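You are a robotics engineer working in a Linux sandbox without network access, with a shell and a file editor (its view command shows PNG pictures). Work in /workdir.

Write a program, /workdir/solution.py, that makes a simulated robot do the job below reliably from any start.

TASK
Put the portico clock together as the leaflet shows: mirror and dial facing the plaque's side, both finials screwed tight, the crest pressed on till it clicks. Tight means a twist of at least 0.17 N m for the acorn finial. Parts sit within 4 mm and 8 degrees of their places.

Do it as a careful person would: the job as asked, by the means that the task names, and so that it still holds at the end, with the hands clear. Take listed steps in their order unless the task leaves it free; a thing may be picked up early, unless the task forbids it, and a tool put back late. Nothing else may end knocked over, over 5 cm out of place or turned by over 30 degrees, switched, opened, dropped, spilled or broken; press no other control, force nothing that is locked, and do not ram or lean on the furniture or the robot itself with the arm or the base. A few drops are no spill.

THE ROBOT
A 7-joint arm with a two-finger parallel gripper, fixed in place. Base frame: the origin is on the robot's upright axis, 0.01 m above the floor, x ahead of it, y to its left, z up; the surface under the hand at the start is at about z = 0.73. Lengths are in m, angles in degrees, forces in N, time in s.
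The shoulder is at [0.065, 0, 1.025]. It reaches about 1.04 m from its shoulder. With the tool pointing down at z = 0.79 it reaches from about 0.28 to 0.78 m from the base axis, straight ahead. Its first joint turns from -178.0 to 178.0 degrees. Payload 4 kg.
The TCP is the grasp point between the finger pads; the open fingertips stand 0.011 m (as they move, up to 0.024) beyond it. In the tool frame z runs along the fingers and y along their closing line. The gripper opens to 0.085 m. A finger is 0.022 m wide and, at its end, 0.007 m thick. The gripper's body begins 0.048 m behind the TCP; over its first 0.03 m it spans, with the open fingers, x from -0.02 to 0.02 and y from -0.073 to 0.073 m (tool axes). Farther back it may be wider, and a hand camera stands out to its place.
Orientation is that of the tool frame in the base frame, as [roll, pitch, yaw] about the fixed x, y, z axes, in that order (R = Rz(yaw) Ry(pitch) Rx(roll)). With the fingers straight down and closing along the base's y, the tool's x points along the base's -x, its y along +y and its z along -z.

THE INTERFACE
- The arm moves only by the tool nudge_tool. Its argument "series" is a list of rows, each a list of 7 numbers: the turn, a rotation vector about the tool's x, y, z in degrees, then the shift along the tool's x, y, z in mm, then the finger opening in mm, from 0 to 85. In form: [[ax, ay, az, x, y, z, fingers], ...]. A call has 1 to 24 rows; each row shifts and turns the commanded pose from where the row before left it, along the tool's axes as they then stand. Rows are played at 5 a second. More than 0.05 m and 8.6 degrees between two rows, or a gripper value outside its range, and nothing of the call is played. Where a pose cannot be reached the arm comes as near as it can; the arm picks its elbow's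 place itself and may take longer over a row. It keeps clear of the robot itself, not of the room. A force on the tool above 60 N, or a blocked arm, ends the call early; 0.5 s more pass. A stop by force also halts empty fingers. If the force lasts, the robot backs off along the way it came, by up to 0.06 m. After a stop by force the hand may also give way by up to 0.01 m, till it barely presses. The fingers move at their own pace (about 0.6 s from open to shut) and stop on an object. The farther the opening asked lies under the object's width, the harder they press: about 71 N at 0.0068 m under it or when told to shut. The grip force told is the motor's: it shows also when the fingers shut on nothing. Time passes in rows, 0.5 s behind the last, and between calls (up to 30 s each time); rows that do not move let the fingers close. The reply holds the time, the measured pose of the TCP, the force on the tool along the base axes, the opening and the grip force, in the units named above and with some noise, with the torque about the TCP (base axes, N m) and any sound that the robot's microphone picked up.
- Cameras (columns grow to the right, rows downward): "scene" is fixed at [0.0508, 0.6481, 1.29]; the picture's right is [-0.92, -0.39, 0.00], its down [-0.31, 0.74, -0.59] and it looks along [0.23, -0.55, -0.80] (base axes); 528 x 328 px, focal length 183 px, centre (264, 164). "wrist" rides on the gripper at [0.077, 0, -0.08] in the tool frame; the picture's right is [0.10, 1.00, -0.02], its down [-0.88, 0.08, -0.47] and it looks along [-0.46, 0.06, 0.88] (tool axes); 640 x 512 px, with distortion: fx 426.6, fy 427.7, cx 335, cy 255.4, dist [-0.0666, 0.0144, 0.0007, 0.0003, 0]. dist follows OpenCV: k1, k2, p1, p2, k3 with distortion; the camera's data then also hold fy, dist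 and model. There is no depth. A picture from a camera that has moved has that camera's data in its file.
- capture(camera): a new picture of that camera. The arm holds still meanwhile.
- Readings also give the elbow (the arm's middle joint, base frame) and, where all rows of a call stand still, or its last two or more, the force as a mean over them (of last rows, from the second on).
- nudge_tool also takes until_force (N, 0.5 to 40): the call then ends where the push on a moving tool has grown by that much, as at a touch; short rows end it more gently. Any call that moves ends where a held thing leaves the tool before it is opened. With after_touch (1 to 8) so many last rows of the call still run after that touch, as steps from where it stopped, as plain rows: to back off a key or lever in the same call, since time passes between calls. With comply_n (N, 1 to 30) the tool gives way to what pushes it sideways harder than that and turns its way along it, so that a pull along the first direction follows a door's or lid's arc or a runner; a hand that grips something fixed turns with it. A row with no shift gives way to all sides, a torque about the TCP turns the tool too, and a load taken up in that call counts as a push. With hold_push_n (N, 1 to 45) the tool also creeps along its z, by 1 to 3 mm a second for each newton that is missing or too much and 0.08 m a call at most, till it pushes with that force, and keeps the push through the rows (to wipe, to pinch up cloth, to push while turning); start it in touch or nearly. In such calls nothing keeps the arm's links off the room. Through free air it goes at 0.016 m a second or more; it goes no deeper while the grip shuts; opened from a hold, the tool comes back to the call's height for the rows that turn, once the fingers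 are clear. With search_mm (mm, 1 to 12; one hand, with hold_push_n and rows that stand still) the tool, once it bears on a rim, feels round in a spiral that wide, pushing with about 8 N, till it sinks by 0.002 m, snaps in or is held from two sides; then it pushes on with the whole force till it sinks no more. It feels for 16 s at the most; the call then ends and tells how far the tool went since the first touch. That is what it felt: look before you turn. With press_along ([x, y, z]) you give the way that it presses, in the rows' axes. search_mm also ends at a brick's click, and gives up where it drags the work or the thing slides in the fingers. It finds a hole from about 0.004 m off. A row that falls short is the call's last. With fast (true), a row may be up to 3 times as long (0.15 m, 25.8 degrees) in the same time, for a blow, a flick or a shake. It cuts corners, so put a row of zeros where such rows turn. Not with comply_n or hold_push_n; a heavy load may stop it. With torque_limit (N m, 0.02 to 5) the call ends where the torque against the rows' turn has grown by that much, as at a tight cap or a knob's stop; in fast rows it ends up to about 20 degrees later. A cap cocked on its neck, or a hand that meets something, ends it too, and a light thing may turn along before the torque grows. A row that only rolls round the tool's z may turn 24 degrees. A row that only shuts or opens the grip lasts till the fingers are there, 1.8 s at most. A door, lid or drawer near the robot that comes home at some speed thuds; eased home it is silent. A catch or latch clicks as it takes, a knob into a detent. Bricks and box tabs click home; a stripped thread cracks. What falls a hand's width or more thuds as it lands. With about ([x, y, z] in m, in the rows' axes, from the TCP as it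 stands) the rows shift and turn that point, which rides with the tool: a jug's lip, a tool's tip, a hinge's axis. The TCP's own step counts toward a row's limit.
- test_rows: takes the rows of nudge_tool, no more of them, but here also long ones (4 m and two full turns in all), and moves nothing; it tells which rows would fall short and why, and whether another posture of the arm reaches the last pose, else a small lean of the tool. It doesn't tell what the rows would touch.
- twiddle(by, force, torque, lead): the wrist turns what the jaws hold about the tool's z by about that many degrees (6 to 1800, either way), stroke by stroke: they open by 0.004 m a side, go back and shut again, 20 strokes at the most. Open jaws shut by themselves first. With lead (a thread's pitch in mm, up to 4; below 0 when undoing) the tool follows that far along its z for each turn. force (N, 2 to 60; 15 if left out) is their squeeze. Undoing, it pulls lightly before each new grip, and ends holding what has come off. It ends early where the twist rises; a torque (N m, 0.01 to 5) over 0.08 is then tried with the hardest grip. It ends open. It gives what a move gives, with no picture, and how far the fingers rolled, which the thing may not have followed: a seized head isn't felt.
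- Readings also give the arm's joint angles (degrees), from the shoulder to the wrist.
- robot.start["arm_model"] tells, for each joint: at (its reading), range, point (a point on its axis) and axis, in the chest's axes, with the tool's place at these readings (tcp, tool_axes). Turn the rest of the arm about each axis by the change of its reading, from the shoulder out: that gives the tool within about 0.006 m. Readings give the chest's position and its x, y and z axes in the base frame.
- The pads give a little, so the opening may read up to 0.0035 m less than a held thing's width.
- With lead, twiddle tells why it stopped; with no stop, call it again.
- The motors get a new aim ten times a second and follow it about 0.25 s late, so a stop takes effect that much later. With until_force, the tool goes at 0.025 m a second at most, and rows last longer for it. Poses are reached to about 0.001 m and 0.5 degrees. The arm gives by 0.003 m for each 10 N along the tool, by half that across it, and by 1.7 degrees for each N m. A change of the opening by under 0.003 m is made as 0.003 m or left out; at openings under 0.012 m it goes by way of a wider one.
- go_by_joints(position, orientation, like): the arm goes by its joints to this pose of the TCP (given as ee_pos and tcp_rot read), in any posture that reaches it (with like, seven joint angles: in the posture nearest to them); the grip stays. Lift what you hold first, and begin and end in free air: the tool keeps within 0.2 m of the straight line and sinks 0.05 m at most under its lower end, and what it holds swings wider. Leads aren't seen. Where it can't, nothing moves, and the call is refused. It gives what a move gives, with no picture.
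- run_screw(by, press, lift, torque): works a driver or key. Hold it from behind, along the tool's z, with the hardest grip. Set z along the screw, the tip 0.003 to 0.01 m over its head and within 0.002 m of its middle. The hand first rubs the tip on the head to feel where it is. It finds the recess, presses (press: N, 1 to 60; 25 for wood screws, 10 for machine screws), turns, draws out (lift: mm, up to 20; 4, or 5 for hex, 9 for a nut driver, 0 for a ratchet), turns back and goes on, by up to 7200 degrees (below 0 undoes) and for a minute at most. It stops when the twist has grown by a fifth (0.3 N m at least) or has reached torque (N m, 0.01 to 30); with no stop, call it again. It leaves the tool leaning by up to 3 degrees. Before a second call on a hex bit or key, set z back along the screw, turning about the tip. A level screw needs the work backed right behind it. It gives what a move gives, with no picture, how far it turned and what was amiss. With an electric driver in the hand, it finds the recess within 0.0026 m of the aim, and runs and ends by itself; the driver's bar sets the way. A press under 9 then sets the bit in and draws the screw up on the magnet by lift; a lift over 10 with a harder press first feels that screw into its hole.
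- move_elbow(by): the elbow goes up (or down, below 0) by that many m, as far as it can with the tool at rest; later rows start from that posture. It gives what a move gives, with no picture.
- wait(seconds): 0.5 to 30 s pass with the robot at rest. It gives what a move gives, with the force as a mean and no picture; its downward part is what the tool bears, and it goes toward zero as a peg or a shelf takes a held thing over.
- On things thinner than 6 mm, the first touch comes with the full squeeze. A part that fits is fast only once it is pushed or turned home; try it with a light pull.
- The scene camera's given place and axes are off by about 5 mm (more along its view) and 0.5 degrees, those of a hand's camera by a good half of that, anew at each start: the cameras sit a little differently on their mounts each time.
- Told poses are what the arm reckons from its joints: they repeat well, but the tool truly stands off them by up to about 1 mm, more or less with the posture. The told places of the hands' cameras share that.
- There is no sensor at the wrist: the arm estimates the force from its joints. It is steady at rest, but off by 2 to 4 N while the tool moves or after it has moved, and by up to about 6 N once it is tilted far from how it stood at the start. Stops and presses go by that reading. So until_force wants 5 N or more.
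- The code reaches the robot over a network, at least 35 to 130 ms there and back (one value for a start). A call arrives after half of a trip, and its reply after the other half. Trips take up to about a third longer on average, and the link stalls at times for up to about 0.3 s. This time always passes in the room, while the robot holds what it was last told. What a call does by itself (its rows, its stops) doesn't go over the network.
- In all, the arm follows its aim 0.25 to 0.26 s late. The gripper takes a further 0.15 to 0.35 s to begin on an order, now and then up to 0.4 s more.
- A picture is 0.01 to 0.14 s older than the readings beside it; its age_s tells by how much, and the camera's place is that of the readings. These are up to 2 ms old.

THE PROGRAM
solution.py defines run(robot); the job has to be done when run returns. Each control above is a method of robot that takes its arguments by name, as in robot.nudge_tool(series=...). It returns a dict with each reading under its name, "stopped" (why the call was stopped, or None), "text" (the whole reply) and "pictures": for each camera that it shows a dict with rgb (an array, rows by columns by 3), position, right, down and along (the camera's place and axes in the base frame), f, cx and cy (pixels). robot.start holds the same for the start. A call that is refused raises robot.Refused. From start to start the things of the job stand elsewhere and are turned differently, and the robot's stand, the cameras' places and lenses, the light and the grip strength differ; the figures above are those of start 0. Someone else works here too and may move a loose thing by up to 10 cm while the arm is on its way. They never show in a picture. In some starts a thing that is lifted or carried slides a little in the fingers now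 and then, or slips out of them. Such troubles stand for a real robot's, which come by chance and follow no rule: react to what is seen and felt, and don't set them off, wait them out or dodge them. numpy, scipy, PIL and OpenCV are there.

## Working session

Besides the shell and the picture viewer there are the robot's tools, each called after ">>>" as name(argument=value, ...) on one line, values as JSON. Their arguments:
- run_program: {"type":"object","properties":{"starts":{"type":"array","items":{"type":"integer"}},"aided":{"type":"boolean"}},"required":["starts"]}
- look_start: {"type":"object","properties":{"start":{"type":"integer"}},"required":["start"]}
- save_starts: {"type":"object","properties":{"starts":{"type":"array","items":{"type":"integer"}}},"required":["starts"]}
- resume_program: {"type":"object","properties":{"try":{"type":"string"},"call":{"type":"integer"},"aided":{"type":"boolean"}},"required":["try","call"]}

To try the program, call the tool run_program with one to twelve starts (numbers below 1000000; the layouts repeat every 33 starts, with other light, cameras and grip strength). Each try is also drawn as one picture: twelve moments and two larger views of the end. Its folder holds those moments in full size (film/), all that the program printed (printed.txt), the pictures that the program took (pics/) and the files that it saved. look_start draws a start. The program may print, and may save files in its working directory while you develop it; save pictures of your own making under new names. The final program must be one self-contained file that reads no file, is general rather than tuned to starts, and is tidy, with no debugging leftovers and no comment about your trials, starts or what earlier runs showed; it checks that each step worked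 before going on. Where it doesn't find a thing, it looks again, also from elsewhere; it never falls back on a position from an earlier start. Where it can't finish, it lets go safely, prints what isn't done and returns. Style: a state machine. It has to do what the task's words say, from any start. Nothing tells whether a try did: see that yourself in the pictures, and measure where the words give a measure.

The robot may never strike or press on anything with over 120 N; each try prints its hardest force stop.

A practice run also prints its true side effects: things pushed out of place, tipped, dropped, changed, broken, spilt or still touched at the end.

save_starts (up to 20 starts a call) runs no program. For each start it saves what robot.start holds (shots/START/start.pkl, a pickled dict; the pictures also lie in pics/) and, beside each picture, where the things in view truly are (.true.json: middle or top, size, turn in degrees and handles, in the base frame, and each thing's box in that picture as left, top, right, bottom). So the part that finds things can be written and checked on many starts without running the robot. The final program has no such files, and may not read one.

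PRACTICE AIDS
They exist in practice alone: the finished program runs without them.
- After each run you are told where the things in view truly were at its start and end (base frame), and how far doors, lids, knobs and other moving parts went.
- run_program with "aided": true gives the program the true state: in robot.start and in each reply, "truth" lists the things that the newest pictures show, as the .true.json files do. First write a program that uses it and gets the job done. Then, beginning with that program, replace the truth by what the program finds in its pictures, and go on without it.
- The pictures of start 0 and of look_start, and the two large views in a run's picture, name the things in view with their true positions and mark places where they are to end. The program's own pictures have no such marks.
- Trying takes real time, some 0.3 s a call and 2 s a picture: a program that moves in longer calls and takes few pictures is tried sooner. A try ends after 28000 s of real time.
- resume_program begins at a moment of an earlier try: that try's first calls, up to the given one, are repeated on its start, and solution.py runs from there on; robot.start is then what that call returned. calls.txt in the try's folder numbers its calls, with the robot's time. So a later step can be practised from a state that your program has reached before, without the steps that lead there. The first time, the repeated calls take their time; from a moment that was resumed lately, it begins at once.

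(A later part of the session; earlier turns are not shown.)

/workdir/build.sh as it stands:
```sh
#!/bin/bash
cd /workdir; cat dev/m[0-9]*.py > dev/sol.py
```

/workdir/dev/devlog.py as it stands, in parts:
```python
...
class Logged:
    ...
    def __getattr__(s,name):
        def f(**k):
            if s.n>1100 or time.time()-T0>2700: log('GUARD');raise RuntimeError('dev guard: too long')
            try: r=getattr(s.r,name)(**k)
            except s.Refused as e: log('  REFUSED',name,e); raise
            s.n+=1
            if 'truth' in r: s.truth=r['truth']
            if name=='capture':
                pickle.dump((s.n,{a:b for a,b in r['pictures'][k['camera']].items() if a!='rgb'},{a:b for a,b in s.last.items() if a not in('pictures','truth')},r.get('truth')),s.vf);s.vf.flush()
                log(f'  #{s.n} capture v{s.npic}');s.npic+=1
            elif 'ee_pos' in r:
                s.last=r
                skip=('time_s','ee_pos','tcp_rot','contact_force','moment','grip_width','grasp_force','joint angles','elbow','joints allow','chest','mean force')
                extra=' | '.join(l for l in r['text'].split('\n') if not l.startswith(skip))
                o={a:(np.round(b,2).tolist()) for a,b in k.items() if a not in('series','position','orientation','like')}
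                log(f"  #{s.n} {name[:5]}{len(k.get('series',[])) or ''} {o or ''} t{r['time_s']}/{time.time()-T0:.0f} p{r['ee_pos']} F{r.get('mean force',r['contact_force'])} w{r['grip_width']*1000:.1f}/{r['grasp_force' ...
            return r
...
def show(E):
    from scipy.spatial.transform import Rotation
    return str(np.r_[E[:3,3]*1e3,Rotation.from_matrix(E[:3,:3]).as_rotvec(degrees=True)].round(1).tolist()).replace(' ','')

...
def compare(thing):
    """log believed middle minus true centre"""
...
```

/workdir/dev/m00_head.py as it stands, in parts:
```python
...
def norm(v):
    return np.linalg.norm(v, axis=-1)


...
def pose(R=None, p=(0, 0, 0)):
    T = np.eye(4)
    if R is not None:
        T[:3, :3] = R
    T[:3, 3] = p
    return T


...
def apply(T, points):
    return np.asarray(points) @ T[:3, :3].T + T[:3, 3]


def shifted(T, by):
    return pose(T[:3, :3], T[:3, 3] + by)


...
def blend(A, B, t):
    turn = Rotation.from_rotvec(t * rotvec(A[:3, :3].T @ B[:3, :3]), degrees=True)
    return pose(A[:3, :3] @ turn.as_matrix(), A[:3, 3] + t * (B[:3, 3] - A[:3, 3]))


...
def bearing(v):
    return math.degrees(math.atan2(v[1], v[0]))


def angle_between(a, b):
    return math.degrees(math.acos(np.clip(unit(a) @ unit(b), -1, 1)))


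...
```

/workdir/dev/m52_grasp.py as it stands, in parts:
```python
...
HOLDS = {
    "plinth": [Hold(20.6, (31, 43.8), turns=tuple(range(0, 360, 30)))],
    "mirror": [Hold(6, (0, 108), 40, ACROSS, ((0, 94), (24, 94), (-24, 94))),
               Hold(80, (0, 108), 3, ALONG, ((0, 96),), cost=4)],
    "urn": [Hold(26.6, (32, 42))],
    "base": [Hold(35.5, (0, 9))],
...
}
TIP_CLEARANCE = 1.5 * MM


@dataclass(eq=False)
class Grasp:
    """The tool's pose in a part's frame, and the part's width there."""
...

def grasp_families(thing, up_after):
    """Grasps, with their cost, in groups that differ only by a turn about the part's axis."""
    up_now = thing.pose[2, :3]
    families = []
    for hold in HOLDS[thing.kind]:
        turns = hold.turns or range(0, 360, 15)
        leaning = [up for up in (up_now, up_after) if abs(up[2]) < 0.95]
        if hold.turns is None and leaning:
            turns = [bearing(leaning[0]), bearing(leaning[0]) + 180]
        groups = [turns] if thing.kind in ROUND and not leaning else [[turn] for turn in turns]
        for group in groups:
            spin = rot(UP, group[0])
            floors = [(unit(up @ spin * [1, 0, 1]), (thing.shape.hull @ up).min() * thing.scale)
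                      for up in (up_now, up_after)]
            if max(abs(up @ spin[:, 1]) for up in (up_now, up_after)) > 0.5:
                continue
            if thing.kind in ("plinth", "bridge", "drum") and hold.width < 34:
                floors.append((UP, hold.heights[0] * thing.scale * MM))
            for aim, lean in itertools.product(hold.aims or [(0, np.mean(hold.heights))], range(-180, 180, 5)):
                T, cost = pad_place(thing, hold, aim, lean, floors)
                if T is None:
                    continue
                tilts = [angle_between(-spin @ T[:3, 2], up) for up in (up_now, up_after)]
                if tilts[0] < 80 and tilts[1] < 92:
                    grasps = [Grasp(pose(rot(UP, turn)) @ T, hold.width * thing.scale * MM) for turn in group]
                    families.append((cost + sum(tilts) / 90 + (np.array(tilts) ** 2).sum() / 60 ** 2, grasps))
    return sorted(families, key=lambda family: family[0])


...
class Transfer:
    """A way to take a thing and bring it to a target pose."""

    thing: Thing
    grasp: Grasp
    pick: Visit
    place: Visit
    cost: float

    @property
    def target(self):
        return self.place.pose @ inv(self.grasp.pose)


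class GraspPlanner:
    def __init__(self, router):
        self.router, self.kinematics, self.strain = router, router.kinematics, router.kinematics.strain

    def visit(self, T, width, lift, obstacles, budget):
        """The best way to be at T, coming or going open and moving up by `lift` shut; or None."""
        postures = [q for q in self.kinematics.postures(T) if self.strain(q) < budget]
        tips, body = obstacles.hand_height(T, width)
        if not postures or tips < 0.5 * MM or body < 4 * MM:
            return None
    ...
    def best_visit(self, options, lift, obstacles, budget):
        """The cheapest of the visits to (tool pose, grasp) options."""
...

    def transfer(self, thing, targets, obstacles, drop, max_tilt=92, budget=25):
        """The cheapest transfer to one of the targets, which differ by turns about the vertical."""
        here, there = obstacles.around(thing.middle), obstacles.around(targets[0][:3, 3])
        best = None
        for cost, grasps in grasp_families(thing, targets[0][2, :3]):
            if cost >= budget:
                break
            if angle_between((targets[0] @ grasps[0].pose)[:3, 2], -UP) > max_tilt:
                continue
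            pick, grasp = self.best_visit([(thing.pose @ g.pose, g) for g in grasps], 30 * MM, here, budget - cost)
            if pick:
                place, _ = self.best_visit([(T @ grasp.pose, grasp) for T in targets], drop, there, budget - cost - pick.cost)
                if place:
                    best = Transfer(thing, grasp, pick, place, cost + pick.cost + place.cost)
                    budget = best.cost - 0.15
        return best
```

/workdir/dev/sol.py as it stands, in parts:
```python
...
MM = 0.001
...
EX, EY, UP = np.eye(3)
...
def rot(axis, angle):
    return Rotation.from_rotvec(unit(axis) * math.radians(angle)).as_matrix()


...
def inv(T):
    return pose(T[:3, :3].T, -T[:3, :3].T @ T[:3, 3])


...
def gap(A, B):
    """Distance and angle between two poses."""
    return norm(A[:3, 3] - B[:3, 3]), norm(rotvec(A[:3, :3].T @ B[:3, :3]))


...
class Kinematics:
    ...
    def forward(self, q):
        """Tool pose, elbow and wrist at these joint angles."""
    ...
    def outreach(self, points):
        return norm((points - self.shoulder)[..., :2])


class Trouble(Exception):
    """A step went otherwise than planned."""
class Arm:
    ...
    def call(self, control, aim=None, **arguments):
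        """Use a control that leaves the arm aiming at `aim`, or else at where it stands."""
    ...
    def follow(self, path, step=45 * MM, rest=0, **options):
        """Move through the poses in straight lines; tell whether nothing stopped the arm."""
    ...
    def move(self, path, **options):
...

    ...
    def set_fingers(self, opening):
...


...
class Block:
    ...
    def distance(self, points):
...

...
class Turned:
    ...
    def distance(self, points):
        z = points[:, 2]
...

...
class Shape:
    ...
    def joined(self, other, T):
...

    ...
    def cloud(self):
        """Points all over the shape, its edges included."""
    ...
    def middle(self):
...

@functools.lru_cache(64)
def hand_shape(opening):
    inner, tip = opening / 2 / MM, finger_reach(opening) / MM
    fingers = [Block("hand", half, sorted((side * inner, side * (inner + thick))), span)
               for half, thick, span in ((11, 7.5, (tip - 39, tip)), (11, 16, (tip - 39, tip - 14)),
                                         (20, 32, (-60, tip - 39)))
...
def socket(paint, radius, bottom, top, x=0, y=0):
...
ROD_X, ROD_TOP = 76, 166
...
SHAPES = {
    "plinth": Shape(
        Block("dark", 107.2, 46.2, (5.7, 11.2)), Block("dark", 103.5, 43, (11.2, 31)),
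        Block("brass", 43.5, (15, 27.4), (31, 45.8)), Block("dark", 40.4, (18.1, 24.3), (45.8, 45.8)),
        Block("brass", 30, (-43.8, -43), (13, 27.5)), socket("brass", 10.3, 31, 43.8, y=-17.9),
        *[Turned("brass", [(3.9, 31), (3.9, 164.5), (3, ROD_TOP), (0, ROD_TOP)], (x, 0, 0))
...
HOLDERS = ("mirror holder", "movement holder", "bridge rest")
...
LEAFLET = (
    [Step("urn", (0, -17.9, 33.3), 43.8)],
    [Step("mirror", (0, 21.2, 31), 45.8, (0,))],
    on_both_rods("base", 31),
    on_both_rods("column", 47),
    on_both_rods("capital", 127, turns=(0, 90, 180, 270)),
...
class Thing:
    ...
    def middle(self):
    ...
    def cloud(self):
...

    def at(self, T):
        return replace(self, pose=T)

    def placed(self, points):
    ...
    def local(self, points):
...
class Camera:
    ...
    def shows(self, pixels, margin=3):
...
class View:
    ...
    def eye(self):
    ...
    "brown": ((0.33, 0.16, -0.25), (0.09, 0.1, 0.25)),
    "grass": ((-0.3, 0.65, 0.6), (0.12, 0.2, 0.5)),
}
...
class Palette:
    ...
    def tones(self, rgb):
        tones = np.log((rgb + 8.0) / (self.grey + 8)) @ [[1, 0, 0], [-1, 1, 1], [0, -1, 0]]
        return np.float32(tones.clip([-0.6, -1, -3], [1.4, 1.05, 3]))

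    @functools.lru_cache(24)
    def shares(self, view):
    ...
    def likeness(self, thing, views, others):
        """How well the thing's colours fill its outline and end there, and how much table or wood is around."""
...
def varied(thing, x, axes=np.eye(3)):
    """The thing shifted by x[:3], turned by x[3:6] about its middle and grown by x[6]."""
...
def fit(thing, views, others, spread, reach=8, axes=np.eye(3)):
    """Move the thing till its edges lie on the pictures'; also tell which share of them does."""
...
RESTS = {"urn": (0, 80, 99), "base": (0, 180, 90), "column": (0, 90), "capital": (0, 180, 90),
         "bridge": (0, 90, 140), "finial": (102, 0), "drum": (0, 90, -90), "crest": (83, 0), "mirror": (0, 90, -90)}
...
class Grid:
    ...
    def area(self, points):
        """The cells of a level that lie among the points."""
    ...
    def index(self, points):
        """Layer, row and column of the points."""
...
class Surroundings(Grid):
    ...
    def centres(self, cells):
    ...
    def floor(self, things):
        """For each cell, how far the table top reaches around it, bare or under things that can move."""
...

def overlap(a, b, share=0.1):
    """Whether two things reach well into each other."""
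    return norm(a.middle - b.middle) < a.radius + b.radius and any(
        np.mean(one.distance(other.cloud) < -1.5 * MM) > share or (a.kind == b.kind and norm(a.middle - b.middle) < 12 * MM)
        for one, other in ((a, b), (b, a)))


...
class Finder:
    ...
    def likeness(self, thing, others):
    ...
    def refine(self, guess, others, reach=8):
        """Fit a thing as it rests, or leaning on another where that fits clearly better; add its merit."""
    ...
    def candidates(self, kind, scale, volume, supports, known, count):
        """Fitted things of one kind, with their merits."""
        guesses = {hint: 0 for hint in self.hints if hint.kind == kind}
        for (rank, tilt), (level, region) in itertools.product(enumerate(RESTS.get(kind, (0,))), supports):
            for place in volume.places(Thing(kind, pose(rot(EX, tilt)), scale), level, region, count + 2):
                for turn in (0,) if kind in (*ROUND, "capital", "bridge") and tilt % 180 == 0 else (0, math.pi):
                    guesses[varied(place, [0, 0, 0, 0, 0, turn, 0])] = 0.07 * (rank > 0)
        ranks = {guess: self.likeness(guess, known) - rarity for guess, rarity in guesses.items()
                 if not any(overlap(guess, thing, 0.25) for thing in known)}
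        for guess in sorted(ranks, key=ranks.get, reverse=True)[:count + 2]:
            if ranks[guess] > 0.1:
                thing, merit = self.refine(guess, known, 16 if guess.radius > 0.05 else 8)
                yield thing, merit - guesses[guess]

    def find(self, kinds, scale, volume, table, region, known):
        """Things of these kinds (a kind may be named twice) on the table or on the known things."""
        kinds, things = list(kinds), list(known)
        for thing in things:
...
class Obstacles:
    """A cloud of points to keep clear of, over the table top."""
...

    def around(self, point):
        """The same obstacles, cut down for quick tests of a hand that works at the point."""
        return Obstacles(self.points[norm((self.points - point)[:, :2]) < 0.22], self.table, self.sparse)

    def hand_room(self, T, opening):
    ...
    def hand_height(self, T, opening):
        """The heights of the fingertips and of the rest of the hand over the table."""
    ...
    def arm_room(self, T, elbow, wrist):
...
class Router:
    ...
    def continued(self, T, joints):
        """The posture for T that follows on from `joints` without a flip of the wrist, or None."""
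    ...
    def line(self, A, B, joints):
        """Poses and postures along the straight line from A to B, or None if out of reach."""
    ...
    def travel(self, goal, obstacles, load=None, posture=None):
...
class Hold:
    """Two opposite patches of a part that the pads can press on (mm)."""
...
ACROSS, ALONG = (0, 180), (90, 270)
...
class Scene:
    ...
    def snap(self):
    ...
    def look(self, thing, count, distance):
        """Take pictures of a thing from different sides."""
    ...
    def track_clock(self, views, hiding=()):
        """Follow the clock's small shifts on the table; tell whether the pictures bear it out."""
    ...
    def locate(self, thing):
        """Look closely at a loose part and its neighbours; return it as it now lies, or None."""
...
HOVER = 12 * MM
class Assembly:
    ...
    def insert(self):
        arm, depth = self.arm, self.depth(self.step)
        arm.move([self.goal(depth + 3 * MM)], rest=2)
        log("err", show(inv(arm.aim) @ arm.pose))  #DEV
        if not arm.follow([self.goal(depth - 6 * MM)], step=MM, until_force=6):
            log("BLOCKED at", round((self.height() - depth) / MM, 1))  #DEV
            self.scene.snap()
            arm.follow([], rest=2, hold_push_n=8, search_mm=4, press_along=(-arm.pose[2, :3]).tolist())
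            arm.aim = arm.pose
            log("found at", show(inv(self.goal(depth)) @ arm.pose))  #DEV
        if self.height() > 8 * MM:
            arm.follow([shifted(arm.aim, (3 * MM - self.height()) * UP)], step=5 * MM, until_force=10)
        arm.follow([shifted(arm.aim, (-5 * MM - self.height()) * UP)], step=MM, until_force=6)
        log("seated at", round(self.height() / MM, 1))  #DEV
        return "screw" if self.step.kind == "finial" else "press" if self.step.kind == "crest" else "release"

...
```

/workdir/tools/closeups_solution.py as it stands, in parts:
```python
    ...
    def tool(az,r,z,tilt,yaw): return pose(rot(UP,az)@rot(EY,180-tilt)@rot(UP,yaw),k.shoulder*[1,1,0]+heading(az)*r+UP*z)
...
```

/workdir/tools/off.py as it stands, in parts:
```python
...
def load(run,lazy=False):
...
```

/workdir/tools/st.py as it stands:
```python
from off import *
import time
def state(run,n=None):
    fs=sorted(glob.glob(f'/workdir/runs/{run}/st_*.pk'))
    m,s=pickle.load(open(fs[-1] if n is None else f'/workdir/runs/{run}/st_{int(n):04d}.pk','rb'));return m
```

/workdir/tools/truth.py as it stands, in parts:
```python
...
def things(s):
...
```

View /workdir/view/a.png

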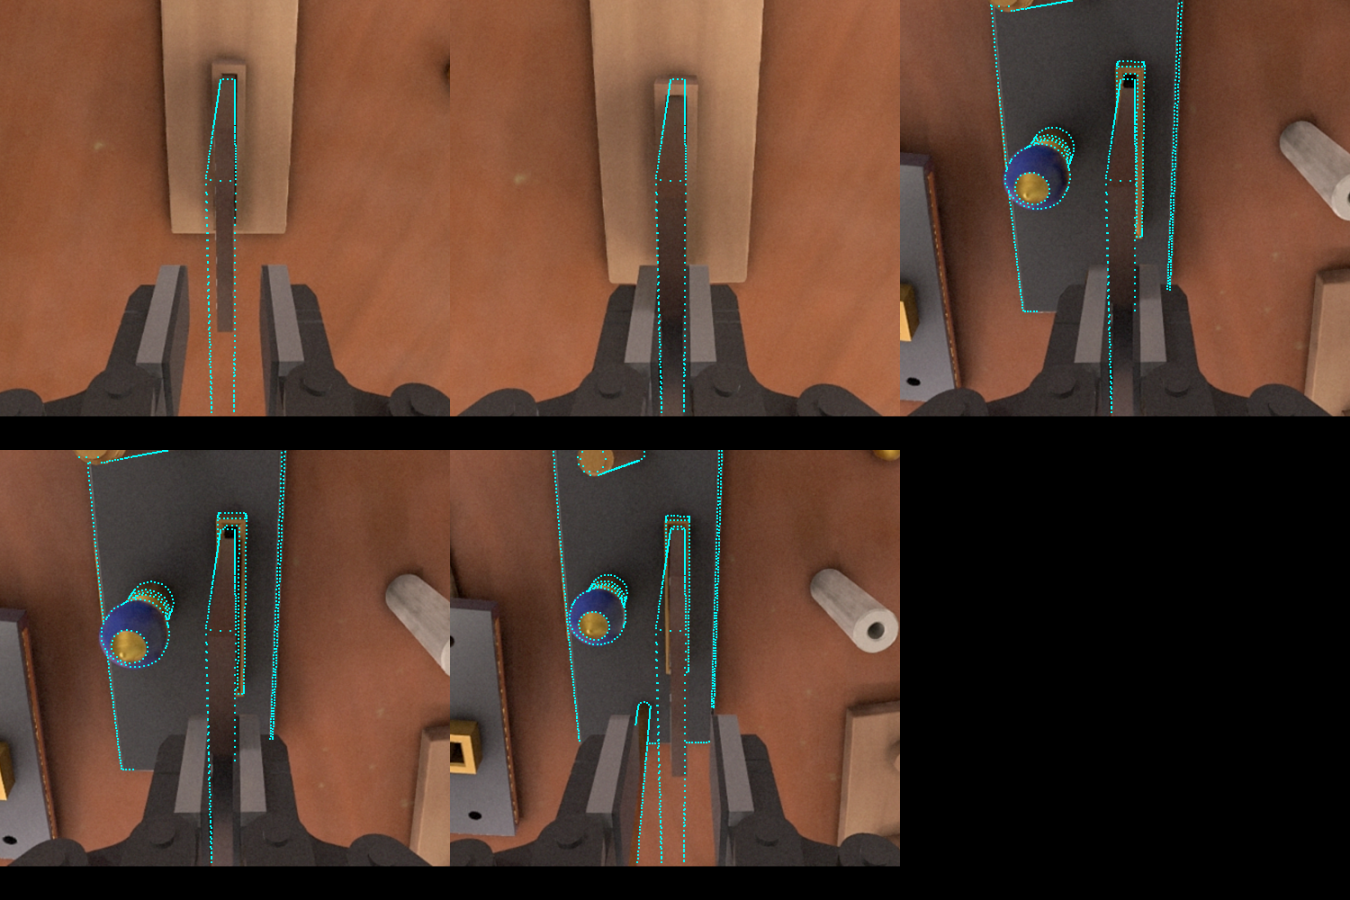

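```bash
cd /workdir; python - <<'EOF'
def sub(f,a,b,n=1):
    s=open(f).read();assert s.count(a)>=1,(f,a);open(f,'w').write(s.replace(a,b))
open('tools/ed.py','w').write('''def sub(f,a,b):
    f='/workdir/dev/'+f if '/' not in f else f
    import glob;f=glob.glob(f+'*')[0] if not f.endswith('.py') else f
    s=open(f).read();assert s.count(a)==1,(f,s.count(a),a);open(f,'w').write(s.replace(a,b))
''')
EOF
cd tools; python - <<'EOF'
from ed import sub
sub('m32','"grass": ((-0.3, 0.65, 0.6), (0.12, 0.2, 0.5)),','"grass": ((-0.3, 0.65, 0.5), (0.12, 0.2, 0.35)),')
sub('m32','''        tones = np.log((rgb + 8.0) / (self.grey + 8)) @ [[1, 0, 0], [-1, 1, 1], [0, -1, 0]]
''','''        tones = np.log((rgb + 8.0) / (self.grey + 8)) @ [[1, 0, 0], [-1, 1, 1], [0, -1, 0]]
        glaring = rgb[..., 0] > 235
        tones[glaring, 0] = np.maximum(tones[glaring, 0], 0.25 * tones[glaring, 1])
''')
sub('m22','''    def at(self, T):
        return replace(self, pose=T)
''','''    @property
    def core(self):
        points, normals, _ = self.shape.skin
        return self.placed(points - 2 * MM * normals)

    @property
    def tilt(self):
        """How far it is tipped about its x axis; round parts have no sign."""
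        tilt = angle_between(self.pose[:3, 2], UP)
        return -tilt if self.kind in ("mirror", "drum") and self.pose[2, 1] < 0 else tilt

    def at(self, T):
        return replace(self, pose=T)
''')
sub('m36','''def overlap(a, b, share=0.1):
    """Whether two things reach well into each other."""
    return norm(a.middle - b.middle) < a.radius + b.radius and any(
        np.mean(one.distance(other.cloud) < -1.5 * MM) > share or (a.kind == b.kind and norm(a.middle - b.middle) < 12 * MM)
        for one, other in ((a, b), (b, a)))
''','''def overlap(a, b, share=0.12):
    """Whether two things reach well into each other, further than the mirror does into its slot."""
    apart = norm(a.middle - b.middle)
    if a.kind == b.kind and apart < 12 * MM:
        return True
    share += 0.15 * ({a.kind, b.kind} == {"mirror", "mirror holder"})
    return apart < a.radius + b.radius and max(
        np.mean(a.distance(b.core) < 0), np.mean(b.distance(a.core) < 0)) > share
''')
sub('m36','''        ranks = {guess: self.likeness(guess, known) - rarity for guess, rarity in guesses.items()
                 if not any(overlap(guess, thing, 0.25) for thing in known)}
        for guess in sorted(ranks, key=ranks.get, reverse=True)[:count + 2]:
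            if ranks[guess] > 0.1:
                thing, merit = self.refine(guess, known, 16 if guess.radius > 0.05 else 8)
                yield thing, merit - guesses[guess]
''','''        ranks = {guess: self.likeness(guess, known) - rarity for guess, rarity in guesses.items()
                 if not any(overlap(guess, thing, 0.3) for thing in known)}
        ranks = {guess: rank for guess, rank in ranks.items() if rank > 0.1}
        for _ in range(min(len(ranks), count + 4)):
            guess = max(ranks, key=ranks.get)
            ranks = {other: rank - 0.15 * (norm(other.middle - guess.middle) < 18 * MM)
                     for other, rank in ranks.items() if other is not guess}
            thing, merit = self.refine(guess, known, 16 if guess.radius > 0.05 else 8)
            yield thing, merit - guesses[guess]
''')
sub('m52','''    place: Visit
    cost: float

''','''    place: Visit
    cost: float
    step: Step = None  # the step of the leaflet that it does, if any

''')
s=open('/workdir/dev/m52_grasp.py').read()
s=s[:s.index('    def transfer(')]+'''    @functools.lru_cache(2000)
    def pick(self, thing, grasps, obstacles, limit):
        return self.best_visit([(thing.pose @ g.pose, g) for g in grasps], LIFT, obstacles.around(*thing.middle[:2]), limit)

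    def place(self, grasp, targets, obstacles, drop, limit):
        return self.best_visit([(T @ grasp.pose, grasp) for T in targets], drop, obstacles.around(*targets[0][:2, 3]), limit)[0]

    def transfer(self, thing, targets, obstacles, drop, limit, max_tilt=92):
        """The cheapest transfer to one of the targets, which differ by turns about the vertical."""
        best, budget = None, math.inf
        for cost, grasps in grasp_families(thing, tuple(targets[0][2, :3].round(4)), max_tilt):
            if cost >= budget:
                break
            pick, grasp = self.pick(thing, grasps, obstacles, limit)
            place = pick and self.place(grasp, targets, obstacles, drop, min(limit, budget - cost - pick.cost))
            if place:
                best = Transfer(thing, grasp, pick, place, cost + pick.cost + place.cost)
                budget = best.cost - 0.15
        return best


'''
open('/workdir/dev/m52_grasp.py','w').write(s)
sub('m52','''def grasp_families(thing, up_after):
    """Grasps, with their cost, in groups that differ only by a turn about the part's axis."""
    up_now = thing.pose[2, :3]
''','''@functools.lru_cache(64)
def grasp_families(thing, up_after, max_tilt):
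    """Grasps, with their cost, in groups that differ only by a turn about the part's axis."""
    up_now, up_after = thing.pose[2, :3], np.array(up_after)
''')
sub('m52','''                if tilts[0] < 80 and tilts[1] < 92:
                    grasps = [Grasp(pose(rot(UP, turn)) @ T, hold.width * thing.scale * MM) for turn in group]''','''                if tilts[0] < 80 and tilts[1] < max_tilt:
                    grasps = tuple(Grasp(pose(rot(UP, turn)) @ T, hold.width * thing.scale * MM) for turn in group)''')
sub('m52','TIP_CLEARANCE = 1.5 * MM\n','TIP_CLEARANCE = 1.5 * MM\nLIFT = 30 * MM\nHOVER = 14 * MM\n')
sub('m50','''    def around(self, point):
        """The same obstacles, cut down for quick tests of a hand that works at the point."""
        return Obstacles(self.points[norm((self.points - point)[:, :2]) < 0.22], self.table, self.sparse)
''','''    @functools.lru_cache(32)
    def around(self, x, y):
        """The same obstacles, cut down for quick tests of a hand that works at one place."""
        return Obstacles(self.points[norm(self.points[:, :2] - (x, y)) < 0.22], self.table, self.sparse)
''')
EOF
cat > ../dev/m64_errands.py <<'EOF'
# ------------------------------------------------------------------------------------------------
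# Deciding what to move next
# ------------------------------------------------------------------------------------------------
# How far from the shoulder the rods and the plinth's middle may stand for all steps to be in reach.
ROD_REACH, MIDDLE_REACH = 0.66, 0.645
MAX_TILT = {"finial": 1, "crest": 46}
# How costly a visit may be: a comfortable one, and one that is taken for want of a better.
LIMITS = (3.5, 12)


class Errands:
    """Plans transfers: onto the clock, to a spot for a new grasp, or out of the way."""

    def __init__(self, scene):
        self.scene, self.kinematics, self.planner = scene, scene.kinematics, GraspPlanner(scene.router)
        self.berth = None

    def next_for(self, thing, steps):
        """The next transfer on a part's way to one of the steps, or None."""
        for limit, step in itertools.product(LIMITS, steps):
            upright = thing.at(np.eye(4))
            access = functools.partial(self.access, upright, step, limit=limit)
            if access(self.scene.obstacles(thing)):
                transfer = self.unblocked(thing, functools.partial(self.toward, thing, step, limit=limit))
            else:
                transfer = self.unblocked(thing, access)
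            if transfer:
                return transfer
        return None

    def unblocked(self, thing, plan, waiting=()):
        """What `plan` finds among the obstacles, or else a transfer that takes a part out of its way."""
        scene, waiting = self.scene, (*waiting, thing)
        transfer = plan(scene.obstacles(thing))
        movable = [other for other in scene.parts if other not in waiting]
        while not transfer and movable and len(waiting) < 3:
            wish = plan(scene.obstacles(thing, *movable))
            if not wish:
                break
            blocker = min(movable, key=functools.partial(self.room_beside, wish))
            if self.room_beside(wish, blocker) >= Obstacles.FAR:
                break
            transfer = self.away(blocker, waiting)
            movable.remove(blocker)
        return transfer

    def room_beside(self, transfer, other):
        obstacles = Obstacles(other.cloud, 0)
        return min(min(*obstacles.hand_room(T, visit.opening), obstacles.arm_room(T, *self.kinematics.forward(visit.posture)[1:]))
                   for visit in (transfer.pick, transfer.place) if visit for T in (visit.pose, visit.standoff))

    def seats(self, step):
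        clock = self.scene.clock
        return [clock.pose @ pose(rot(UP, turn), np.array(step.seat) * MM * clock.scale) for turn in step.turns]

    def access(self, thing, step, obstacles, limit):
        """The second half of a transfer: some way to put the part in its place."""
        for cost, (grasp, *_) in grasp_families(thing, (0, 0, 1), MAX_TILT.get(thing.kind, 92)):
            place = self.planner.place(grasp, self.seats(step), obstacles, step.depth * thing.scale + HOVER, limit)
            if place and min(obstacles.hand_height(shifted(grasp.pose, obstacles.table * UP), grasp.width)) > MM:
                return Transfer(thing, grasp, None, place, cost)
        return None

    def toward(self, thing, step, obstacles, limit, regrasps=2):
        """The first transfer of the shortest chain that takes the part to its place."""
        direct = self.planner.transfer(thing, self.seats(step), obstacles, step.depth * thing.scale + HOVER,
                                       limit, MAX_TILT.get(thing.kind, 92))
        if direct:
            return replace(direct, step=step)
        for further, tilt, spot in itertools.product(range(regrasps), self.rests(thing), self.spots(thing) if regrasps else ()):
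            first = self.set_down(thing, tilt, spot, obstacles, limit)
            if first and self.toward(thing.at(first.target), step, obstacles, limit, further):
                return first
        return None

    @staticmethod
    def rests(thing):
        """The tilts at which to set a part down: none further from upright than now, and not on a peg."""
        tilts = [tilt for tilt in RESTS[thing.kind] if tilt or thing.kind not in ("urn", "crest")]
        present = min(tilts, key=lambda tilt: abs(tilt - thing.tilt))
        return sorted({tilt for tilt in tilts if abs(tilt) < abs(present) - 30} | {present}, key=abs)

    def spots(self, thing, shunned=()):
        """A few free places on the table within easy reach, the best first."""
        scene = self.scene
        breadth = min(thing.radius, 0.04) if thing.kind != "bridge" else thing.radius
        cells = scene.surroundings.centres((scene.floor > breadth + 0.02)[None])
        taken = [scene.obstacles(thing).sparse] + [berth.cloud for berth in self.sweep(self.berth)]
        room = cKDTree(np.concatenate(taken)[:, :2]).query(cells[:, :2])[0] - breadth
        costs = 0.08 / room.clip(0.001, 0.14) + (abs(self.kinematics.outreach(cells) - 0.53) / 0.13) ** 4
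        costs += norm(cells - thing.middle) + 0.02 / scene.floor[scene.surroundings.index(cells)[1:]]
        for other in shunned:
            costs += 20 * (other.radius + 0.15 - norm((cells - other.middle)[:, :2])).clip(0)
        spots = []
        for i in np.argsort(costs):
            if room[i] > 0.015 and len(spots) < 4 and all(norm(cells[i] - spot) > 0.08 for spot in spots):
                spots.append(cells[i])
        return [tuple(spot) for spot in spots]

    @functools.lru_cache(64)
    def set_down(self, thing, tilt, spot, obstacles, limit):
        """A transfer to a spot on the table; a lying part will point roughly at the robot."""
        resting = thing.at(pose(rot(EX, tilt)))
        centred = shifted(resting.pose, -np.r_[resting.middle[:2], resting.cloud[:, 2].min()])
        inward = bearing(self.kinematics.shoulder - spot) + 90
        turns = range(-75, 76, 15) if tilt else range(0, 360, 15)
        targets = [pose(rot(UP, inward + turn), spot) @ centred for turn in turns]
        return self.planner.transfer(thing, targets, obstacles, HOVER, limit)

    def away(self, thing, waiting):
        """A transfer that takes a part away from the clock and from the parts that wait for room."""
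        def plan(obstacles):
            options = itertools.product(LIMITS, self.spots(thing, (self.scene.clock, *waiting)))
            return next(filter(None, (self.set_down(thing, self.rests(thing)[-1], spot, obstacles, limit)
                                      for limit, spot in options)), None)

        return self.unblocked(thing, plan, waiting)

    def overreach(self, clock):
        """How much too far away the clock stands."""
        places = clock.placed(np.outer([-ROD_X, 0, ROD_X], EX) * MM)
        return max(self.kinematics.outreach(places) - [ROD_REACH, MIDDLE_REACH, ROD_REACH])

    def sweep(self, berth):
        clock = self.scene.clock
        return [] if berth is None else [clock.at(blend(clock.pose, berth, t)) for t in (0.33, 0.67, 1)]

    def in_the_way(self, berth):
        """The things that the plinth would come close to on its way to a berth."""
        def apart(clock, thing):
            return norm((abs(clock.local(thing.core[::5]))[:, :2] - clock.shape.solids[0].high[:2]).clip(0)).min()

        return [thing for thing in self.scene.things if norm(thing.middle - berth[:3, 3]) < 0.25 + thing.radius
                and min(apart(clock, thing) for clock in self.sweep(berth)) <= min(12 * MM, 0.9 * apart(self.scene.clock, thing))]

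    def berths(self):
        """Places within reach to slide the plinth to, those with the least ado first."""
        scene, clock, options = self.scene, self.scene.clock, []
        steps = np.arange(-0.16, 0.161, 0.01)
        for x, y, turn in itertools.product(steps, steps, (0, -9, 9, -18, 18, -27, 27)):
            berth = pose(rot(UP, turn) @ clock.pose[:3, :3], clock.pose[:3, 3] + [x, y, 0])
            if -0.03 < self.overreach(clock.at(berth)) < -6 * MM:
                options.append((math.hypot(x, y) / 0.03 + abs(turn) / 60, berth))
        clear = []
        for cost, berth in sorted(options, key=lambda option: option[0])[:150]:
            hit = self.in_the_way(berth)
            under = scene.surroundings.area(clock.at(berth).placed(clock.shape.hull))
            if np.mean(scene.floor[under] > 0) > 0.97 and all(thing in scene.parts for thing in hit):
                clear.append((cost + len(hit), berth))
        return [berth for _, berth in sorted(clear, key=lambda option: option[0])]

    def slide(self, obstacles):
        """A transfer that draws the plinth to its berth by the urn's socket."""
        clock, best = self.scene.clock, None
        socket_place = pose(None, np.array([0, SOCKET_Y, 0]) * MM * clock.scale)
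        own = clock.cloud[norm((clock.cloud - (clock.pose @ socket_place)[:3, 3])[:, :2]) > 25 * MM]
        for cost, (grasp,) in grasp_families(clock, (0, 0, 1), 35):
            grasp = Grasp(socket_place @ grasp.pose, grasp.width)
            pick = self.planner.place(grasp, [clock.pose], obstacles.plus(own), 0, LIMITS[1])
            place = pick and self.planner.place(
                grasp, [self.berth], obstacles.plus(apply(self.berth @ inv(clock.pose), own)), 0, LIMITS[1])
            if place and self.scene.router.line(pick.pose, place.pose, pick.posture):
                transfer = Transfer(clock, grasp, pick, place, cost + pick.cost + place.cost)
                best = transfer if best is None or transfer.cost < best.cost else best
            if best and cost > best.cost - 0.5:
                break
        return best

    def bring_plinth_near(self):
        """The next transfer toward having the plinth within reach, or None."""
        for self.berth in [self.berth] * (self.berth is not None) + self.berths()[:12:3]:
            blockers = self.in_the_way(self.berth)
            transfer = self.away(blockers[0], ()) if blockers else self.unblocked(self.scene.clock, self.slide)
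            if transfer:
                return transfer
        return None


EOF
python - <<'EOF'
from ed import sub
sub('m22','''    turns: tuple = tuple(range(0, 360, 15))
''','''    turns: tuple = tuple(range(0, 360, 15))

    @property
    def depth(self):
        return (self.mouth - self.seat[2]) * MM
''')
sub('m22','ROD_X, ROD_TOP = 76, 166','ROD_X, ROD_TOP, SOCKET_Y = 76, 166, -17.9')
sub('m22','y=-17.9)','y=SOCKET_Y)')
sub('m22','(0, -17.9, 33.3)','(0, SOCKET_Y, 33.3)')
sub('m50','''    def hand_room(''','''    def plus(self, points):
        return Obstacles(np.r_[self.points, points], self.table)

    def hand_room(''')
sub('m60','''    def others(self''','''    @property
    def parts(self):
        return [thing for thing in self.things if thing.kind not in HOLDERS]

    def others(self''')
EOF
cat > chain.py <<'EOF'
"""simulate the errand planner on surveyed scenes"""
from st import *
def sim(r,n=None):
    fs=sorted(glob.glob(f'/workdir/runs/{r}/st_*.pk'));m=state(r,n) if n else pickle.load(open(fs[1],'rb'))[0]
    sc=m.scene;E=Errands(sc);todo=list(m.todo);o=[];T=time.time()
    for i in range(45):
        if not todo: break
        t0=time.time()
        if E.overreach(sc.clock)>0 and len(todo)==13: tr=E.bring_plinth_near();k='plinth'
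        else:
            E.berth=None;k=todo[0].kind;steps=[s for s in todo if s.kind==k]
            c=[t for t in sc.parts if t.kind==k]
            tr=next(filter(None,(E.next_for(t,steps) for t in c)),None)
        if not tr:
            o.append(f'FAIL-{k}{"" if k=="plinth" or c else "(unseen)"}[{time.time()-t0:.0f}s]')
            if k=='plinth': break
            s=todo.pop(0);sc.clock=replace(sc.clock,shape=sc.clock.shape.joined(SHAPES[k],pose(None,np.array(s.seat)*MM)));c and sc.things.remove(c[0]);continue
        th=tr.thing;dt=time.time()-t0
        d=f'{angle_between(tr.pick.pose[:3,2],-UP):.0f}/{angle_between(tr.place.pose[:3,2],-UP):.0f}'+(f'c{tr.pick.cost:.0f}/{tr.place.cost:.0f}' if max(tr.pick.cost,tr.place.cost)>2.5 else '')+(f'[{dt:.0f}s]' if dt>5 else '')+(f'w{tr.grasp.width*1e3:.0f}' if len(HOLDS[th.kind])>1 else '')
        if th is sc.clock: o.append(f'SLIDE{gap(th.pose,tr.target)[0]*100:.0f}cm{gap(th.pose,tr.target)[1]:.0f}:{d}');sc.clock=th.at(tr.target);continue
        sc.things.remove(th)
        if tr.step:
            todo.remove(tr.step);S=inv(sc.clock.pose)@tr.target;sc.clock=replace(sc.clock,shape=sc.clock.shape.joined(SHAPES[k],pose(S[:3,:3],S[:3,3]/th.scale)))
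            if d!='0/0':o.append(k[:3]+d)
        else: sc.things.insert(0,th.at(tr.target));o.append(f'({th.kind[:3]}>{th.at(tr.target).tilt:.0f}:{d})')
    print(r[-3:],*o,f'{time.time()-T:.0f}s',flush=True)
for r in sys.argv[1:]: sim(*r.split(':'))
EOF
../build.sh; export OMP_NUM_THREADS=1 OPENBLAS_NUM_THREADS=1; timeout 550 python chain.py 010_start10 010_start12 & timeout 550 python chain.py 010_start14 010_start16; wait
```

```text
t14 mir0/0w6 bas40/40 bas40/40 bri7/0w24 (fin>102:13/13) (fin>0:62/40) fin0/0c0/3 (fin>0:67/35) fin0/0c0/3 dru0/0w34 cre43/40 15s
t10 mir0/0w6 bas30/30[6s] bas35/35 bri0/0w23 (fin>102:2/2) (fin>0:67/35) fin0/0c0/3 (fin>102:8/8) (fin>0:32/70) fin0/0c0/3 dru0/0w34 cre48/35 19s
t12 mir0/0w6 bas35/35 bas35/35 cap20/20 FAIL-capital(unseen)[0s] bri0/0w25 (fin>102:2/2) (fin>0:67/35) fin0/0c0/3 (fin>102:2/2) (fin>0:32/70) fin0/0c0/3 dru0/0w36 FAIL-crest(unseen)[0s] 15s
t16 urn5/5 mir0/0w6 bas40/40 (dru>0:25/25[8s]w34) bas40/40 bri0/0w24 (fin>0:32/70) fin0/0c0/3 (fin>102:2/2) (fin>0:32/70) fin0/0c0/3 dru0/0w34 cre58/25 23s
```

```bash
cd /workdir/tools; python - <<'EOF'
from ed import sub
sub('m52','''    cost: float = 0


ACROSS''','''    cost: float = 0
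    on_ledge: bool = False  # whether the fingertips have to stay above the patches' lower edge


ACROSS''')
sub('m52','turns=tuple(range(0, 360, 30)))]','turns=tuple(range(0, 360, 15)), on_ledge=True)]')
sub('m52','''[Hold(24.6, (13, 27), 16, ACROSS), Hold(32.8, (13, 27), 12, ALONG, cost=0.3),
''','''[Hold(24.6, (13, 27), 16, ACROSS, on_ledge=True),
               Hold(32.8, (13, 27), 12, ALONG, cost=0.3, on_ledge=True),
''')
sub('m52','[Hold(23.6, (0, 13))]','[Hold(23.6, (0, 13)), Hold(23.6, (2.5, 13), on_ledge=True)]')
sub('m52','Hold(18.4, (95, 107), cost=2)','Hold(18.4, (95, 107), cost=2, on_ledge=True)')
sub('m52','if thing.kind in ("plinth", "bridge", "drum") and hold.width < 34:','if hold.on_ledge:')
sub('m12','''    def swing(''','''    def corrected(self, goal):
        """The aim that brings the measured pose, which lags a little, to the goal."""
        return goal @ inv(self.pose) @ self.aim

    def swing(''')
sub('m50','''        if gap(arm.aim, top)[0] > MM or abs(arm.joints - posture).max() > 35:
            arm.swing(top, posture)
''','''        if gap(arm.aim, top)[0] > MM or flips:
            arm.swing(top, posture)
        elif abs(arm.joints - posture).max() > 35:
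            with contextlib.suppress(Refusal):
                arm.swing(top, posture)
''')
sub('m00','import copy\n','import contextlib\nimport copy\n')
sub('m12','''class Arm:''','''class Refusal(Trouble):
    """The robot didn't take an order, and nothing moved."""


class Arm:''')
sub('m12','raise Trouble(f"{control} was','raise Refusal(f"{control} was')
sub('m60','''    def moved(self''','''    def shows(self, thing, view, others):
        return self.palette.likeness(thing, [view], others)[0] > 0.15

    def moved(self''')
EOF
cat > ../dev/m62_hand.py <<'EOF'
# ------------------------------------------------------------------------------------------------
# The part in the hand
# ------------------------------------------------------------------------------------------------
class Load:
    """A gripped thing and how it sits in the fingers."""

    def __init__(self, thing, grasp, view, others):
        self.width, closing = view.opening, view.tool[:3, 1]
        squaring = Rotation.align_vectors(closing, thing.pose[:3, :3] @ grasp.pose[:3, 1])[0].as_rotvec()
        thing = varied(thing, [0, 0, 0, *squaring, 0])
        thing = thing.at(shifted(thing.pose, -(inv(view.tool) @ thing.pose @ grasp.pose)[1, 3] * closing))
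        fitted, self.support = fit(thing, [view], others, [MM, MM, 0, 0, 0, 0, 0], 6)
        log("load planar", ((fitted.middle - thing.middle) @ view.tool[:3, :3] / MM).round(1), round(self.support, 2))  #DEV
        if thing.kind != "mirror":
            thing = fitted
        self.held = thing.at(inv(view.tool) @ thing.pose)
        self.seen, support = self.sighted(self.held, view, others)

    def change(self, A, B):  #DEV
        return show(pose(B.pose[:3, :3] @ A.pose[:3, :3].T, B.middle - A.middle))  #DEV

    def at(self, tool):
        return self.held.at(tool @ self.held.pose)

    @staticmethod
    def sighted(guess, view, others):
        thing, support = fit(guess.at(view.tool @ guess.pose), [view], others,
                             [2 * MM, 0.5 * MM, 2 * MM, 0, 0.1, 0, 0], 8, view.tool[:3, :3])
        return thing.at(inv(view.tool) @ thing.pose), support

    def follow_slip(self, view, others):
        seen, support = self.sighted(self.seen, view, others)
        log("slip", self.change(self.seen, seen), round(support, 2))  #DEV


EOF
cat > ../dev/m70_machine.py <<'EOF'
# ------------------------------------------------------------------------------------------------
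# The job
# ------------------------------------------------------------------------------------------------
SQUEEZE = 12 * MM


class Assembly:
    def __init__(self, robot):
        self.arm = Arm(robot)
        self.scene = Scene(self.arm)
        self.router = self.scene.router
        self.errands = Errands(self.scene)
        self.todo = [step for group in LEAFLET for step in group]
        self.transfer = self.load = self.seat = None
        self.tries = 0

    @property
    def step(self):
        return self.transfer.step

    @property
    def depth(self):
        return self.step.depth * self.scene.clock.scale if self.step else 0

    def survey(self):
        self.scene.survey([step.kind for step in self.todo], 0)
        log([t.kind for t in self.scene.things])  #DEV
        return "choose"

    def choose(self):
        scene = self.scene
        self.tries += 1
        if not self.todo or self.tries > 10:
            return None
        kind = self.todo[0].kind
        steps = [step for step in self.todo if step.kind == kind]
        if self.errands.overreach(scene.clock) > 0 and len(self.todo) == 13:
            self.transfer = self.errands.bring_plinth_near()
        else:
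            self.errands.berth = None
            self.transfer = next(filter(None, (self.errands.next_for(thing, steps) for thing in scene.parts if thing.kind == kind)), None)
        tr = self.transfer  #DEV
        log("PLAN", kind, tr and (tr.thing.kind, bool(self.step), np.round([tr.cost, angle_between(tr.pick.pose[:3, 2], -UP), angle_between(tr.place.pose[:3, 2], -UP), tr.pick.cost, tr.place.cost], 1).tolist()))  #DEV
        if self.transfer is None:
            return None
        if self.transfer.thing not in (scene.clock, scene.fresh):
            scene.fresh = scene.locate(self.transfer.thing)
            compare(scene.fresh)  #DEV
            return "choose"
        return "pick"

    def pick(self):
        scene, arm, transfer = self.scene, self.arm, self.transfer
        old, visit, others = transfer.thing, transfer.pick, scene.others(transfer.thing)
        scene.fresh, arm.opening = None, visit.opening
        self.router.travel(visit.standoff, scene.obstacles(), posture=visit.posture)
        view = scene.snap()
        thing, support = fit(old, [view], others, [2 * MM, 2 * MM, 0, 0, 0, 0.05, 0])
        log("standoff", ((thing.middle - old.middle) / MM).round(1), round(support, 2), np.round(scene.palette.likeness(thing, [view], others)[0], 2))  #DEV
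        if support < 0.3 or norm(thing.middle - old.middle) > 3 * MM:
            return "choose"
        goal = thing.pose @ transfer.grasp.pose
        if arm.follow([blend(goal, visit.standoff, 0.15)], step=5 * MM, until_force=10):
            arm.follow([arm.corrected(goal)], step=2 * MM, until_force=8)
        if gap(arm.pose, goal)[0] < 3 * MM:
            arm.set_fingers(transfer.grasp.width - SQUEEZE)
            self.load = Load(thing, transfer.grasp, scene.snap(), others)
            log("grip", round(transfer.grasp.width / MM, 1), arm.width / MM, arm.reply["grasp_force"], show(inv(goal) @ arm.pose))  #DEV
            compare(self.load.at(arm.pose))  #DEV
            if abs(arm.width - transfer.grasp.width + MM) < 3.5 * MM and self.load.support > 0.3:
                if old is scene.clock:
                    return "slide"
                scene.things.remove(old)
                self.seat = inv(scene.clock.pose) @ transfer.target
                arm.move([shifted(arm.aim, LIFT * UP)], step=10 * MM)
                return "carry"
        self.load = None
        arm.set_fingers(visit.opening)
        arm.move([visit.standoff], step=15 * MM)
        return "choose"

    def goal(self, height):
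        target = self.scene.clock.pose @ self.seat if self.step else self.transfer.target
        return shifted(target @ inv(self.load.held.pose), height * UP)

    def slide(self):
        self.arm.move([self.arm.corrected(self.goal(0))], step=5 * MM, until_force=25)
        return "release"

    def carry(self):
        scene, arm = self.scene, self.arm
        self.router.travel(self.goal(self.depth + HOVER), scene.obstacles(), self.load.held.cloud,
                           self.router.continued(self.goal(self.depth + HOVER), self.transfer.place.posture))
        view = scene.snap()
        self.load.follow_slip(view, scene.everything)
        compare(self.load.at(arm.pose))  #DEV
        if self.step:
            scene.track_clock([view], [self.load.at(view.tool)])
            compare(scene.clock)  #DEV
        return "insert" if self.step else "set_down"

    def height(self):
        return self.arm.pose[2, 3] - self.goal(0)[2, 3]

    def insert(self):
        arm, depth = self.arm, self.depth
        for height in (8 * MM, 4 * MM):
            if not arm.follow([arm.corrected(self.goal(depth + height))], step=2 * MM, until_force=8):
                break
        log("err", show(inv(self.goal(depth + height)) @ arm.pose))  #DEV
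        if not arm.follow([arm.corrected(self.goal(depth - 6 * MM))], step=MM, until_force=6):
            log("BLOCKED at", round((self.height() - depth) / MM, 1))  #DEV
            self.scene.snap()
            if self.step.kind == "finial":
                return "screw"
            arm.follow([], rest=2, hold_push_n=8, search_mm=4, press_along=(-arm.pose[2, :3]).tolist())
            arm.aim = arm.pose
            log("found at", show(inv(self.goal(depth)) @ arm.pose))  #DEV
        if self.height() > 8 * MM:
            arm.follow([shifted(arm.aim, (4 * MM - self.height()) * UP)], step=5 * MM, until_force=10)
        arm.follow([shifted(arm.aim, (-5 * MM - self.height()) * UP)], step=MM, until_force=6)
        log("seated at", round(self.height() / MM, 1))  #DEV
        return "screw" if self.step.kind == "finial" else "press" if self.step.kind == "crest" else "release"

    def set_down(self):
        if self.arm.follow([self.goal(5 * MM)], step=3 * MM, until_force=8):
            self.arm.follow([self.goal(-4 * MM)], step=MM, until_force=5)
        log("seated at", round(self.height() / MM, 1))  #DEV
        return "release"

    def screw(self):
        self.arm.call("twiddle", by=1800, torque=0.25, lead=1.25)
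        self.scene.snap()
        log("screwed to", round(self.height() / MM, 1))  #DEV
        compare(self.load.at(self.arm.pose))  #DEV
        return "release"

    def press(self):
        self.arm.follow([], rest=10, hold_push_n=40, press_along=(-self.arm.pose[2, :3]).tolist())
        self.arm.aim = self.arm.pose
        log("pressed to", round(self.height() / MM, 1))  #DEV
        return "release"

    def release(self):
        scene, arm, place = self.scene, self.arm, self.transfer.place
        thing = self.load.at(arm.pose)
        arm.set_fingers(place.opening)
        arm.move([shifted(arm.aim, place.standoff[:3, 3] - place.pose[:3, 3])], step=15 * MM)
        view = scene.snap()
        if self.step:
            self.todo.remove(self.step)
            self.tries = 0
            seat = pose(self.seat[:3, :3], self.seat[:3, 3] / scene.clock.scale)
            scene.clock = replace(scene.clock, shape=scene.clock.shape.joined(SHAPES[self.step.kind], seat))
            scene.track_clock([view])
            compare(thing.at(scene.clock.pose @ self.seat))  #DEV
        elif thing.kind == "plinth":
            scene.clock = thing.at(self.transfer.target)
            scene.track_clock(scene.look(scene.clock, 3, 0.3))
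            compare(scene.clock)  #DEV
        else:
            scene.things.insert(0, thing.at(self.transfer.target))
        self.load = None
        return "choose"
EOF
python - <<'EOF'
from ed import sub
sub('m60','self.clutter = self.clock = None','self.clutter = self.clock = self.fresh = None')
sub('m60','self.things = [other for other in self.things if other is not old] + [new] * bool(new)','self.things = [new if other is old else other for other in self.things if new or other is not old]')
EOF
cd ..; ./build.sh; python -c "
import sys;sys.path.insert(0,'dev');import devrun"
```

```text
(no output)
```

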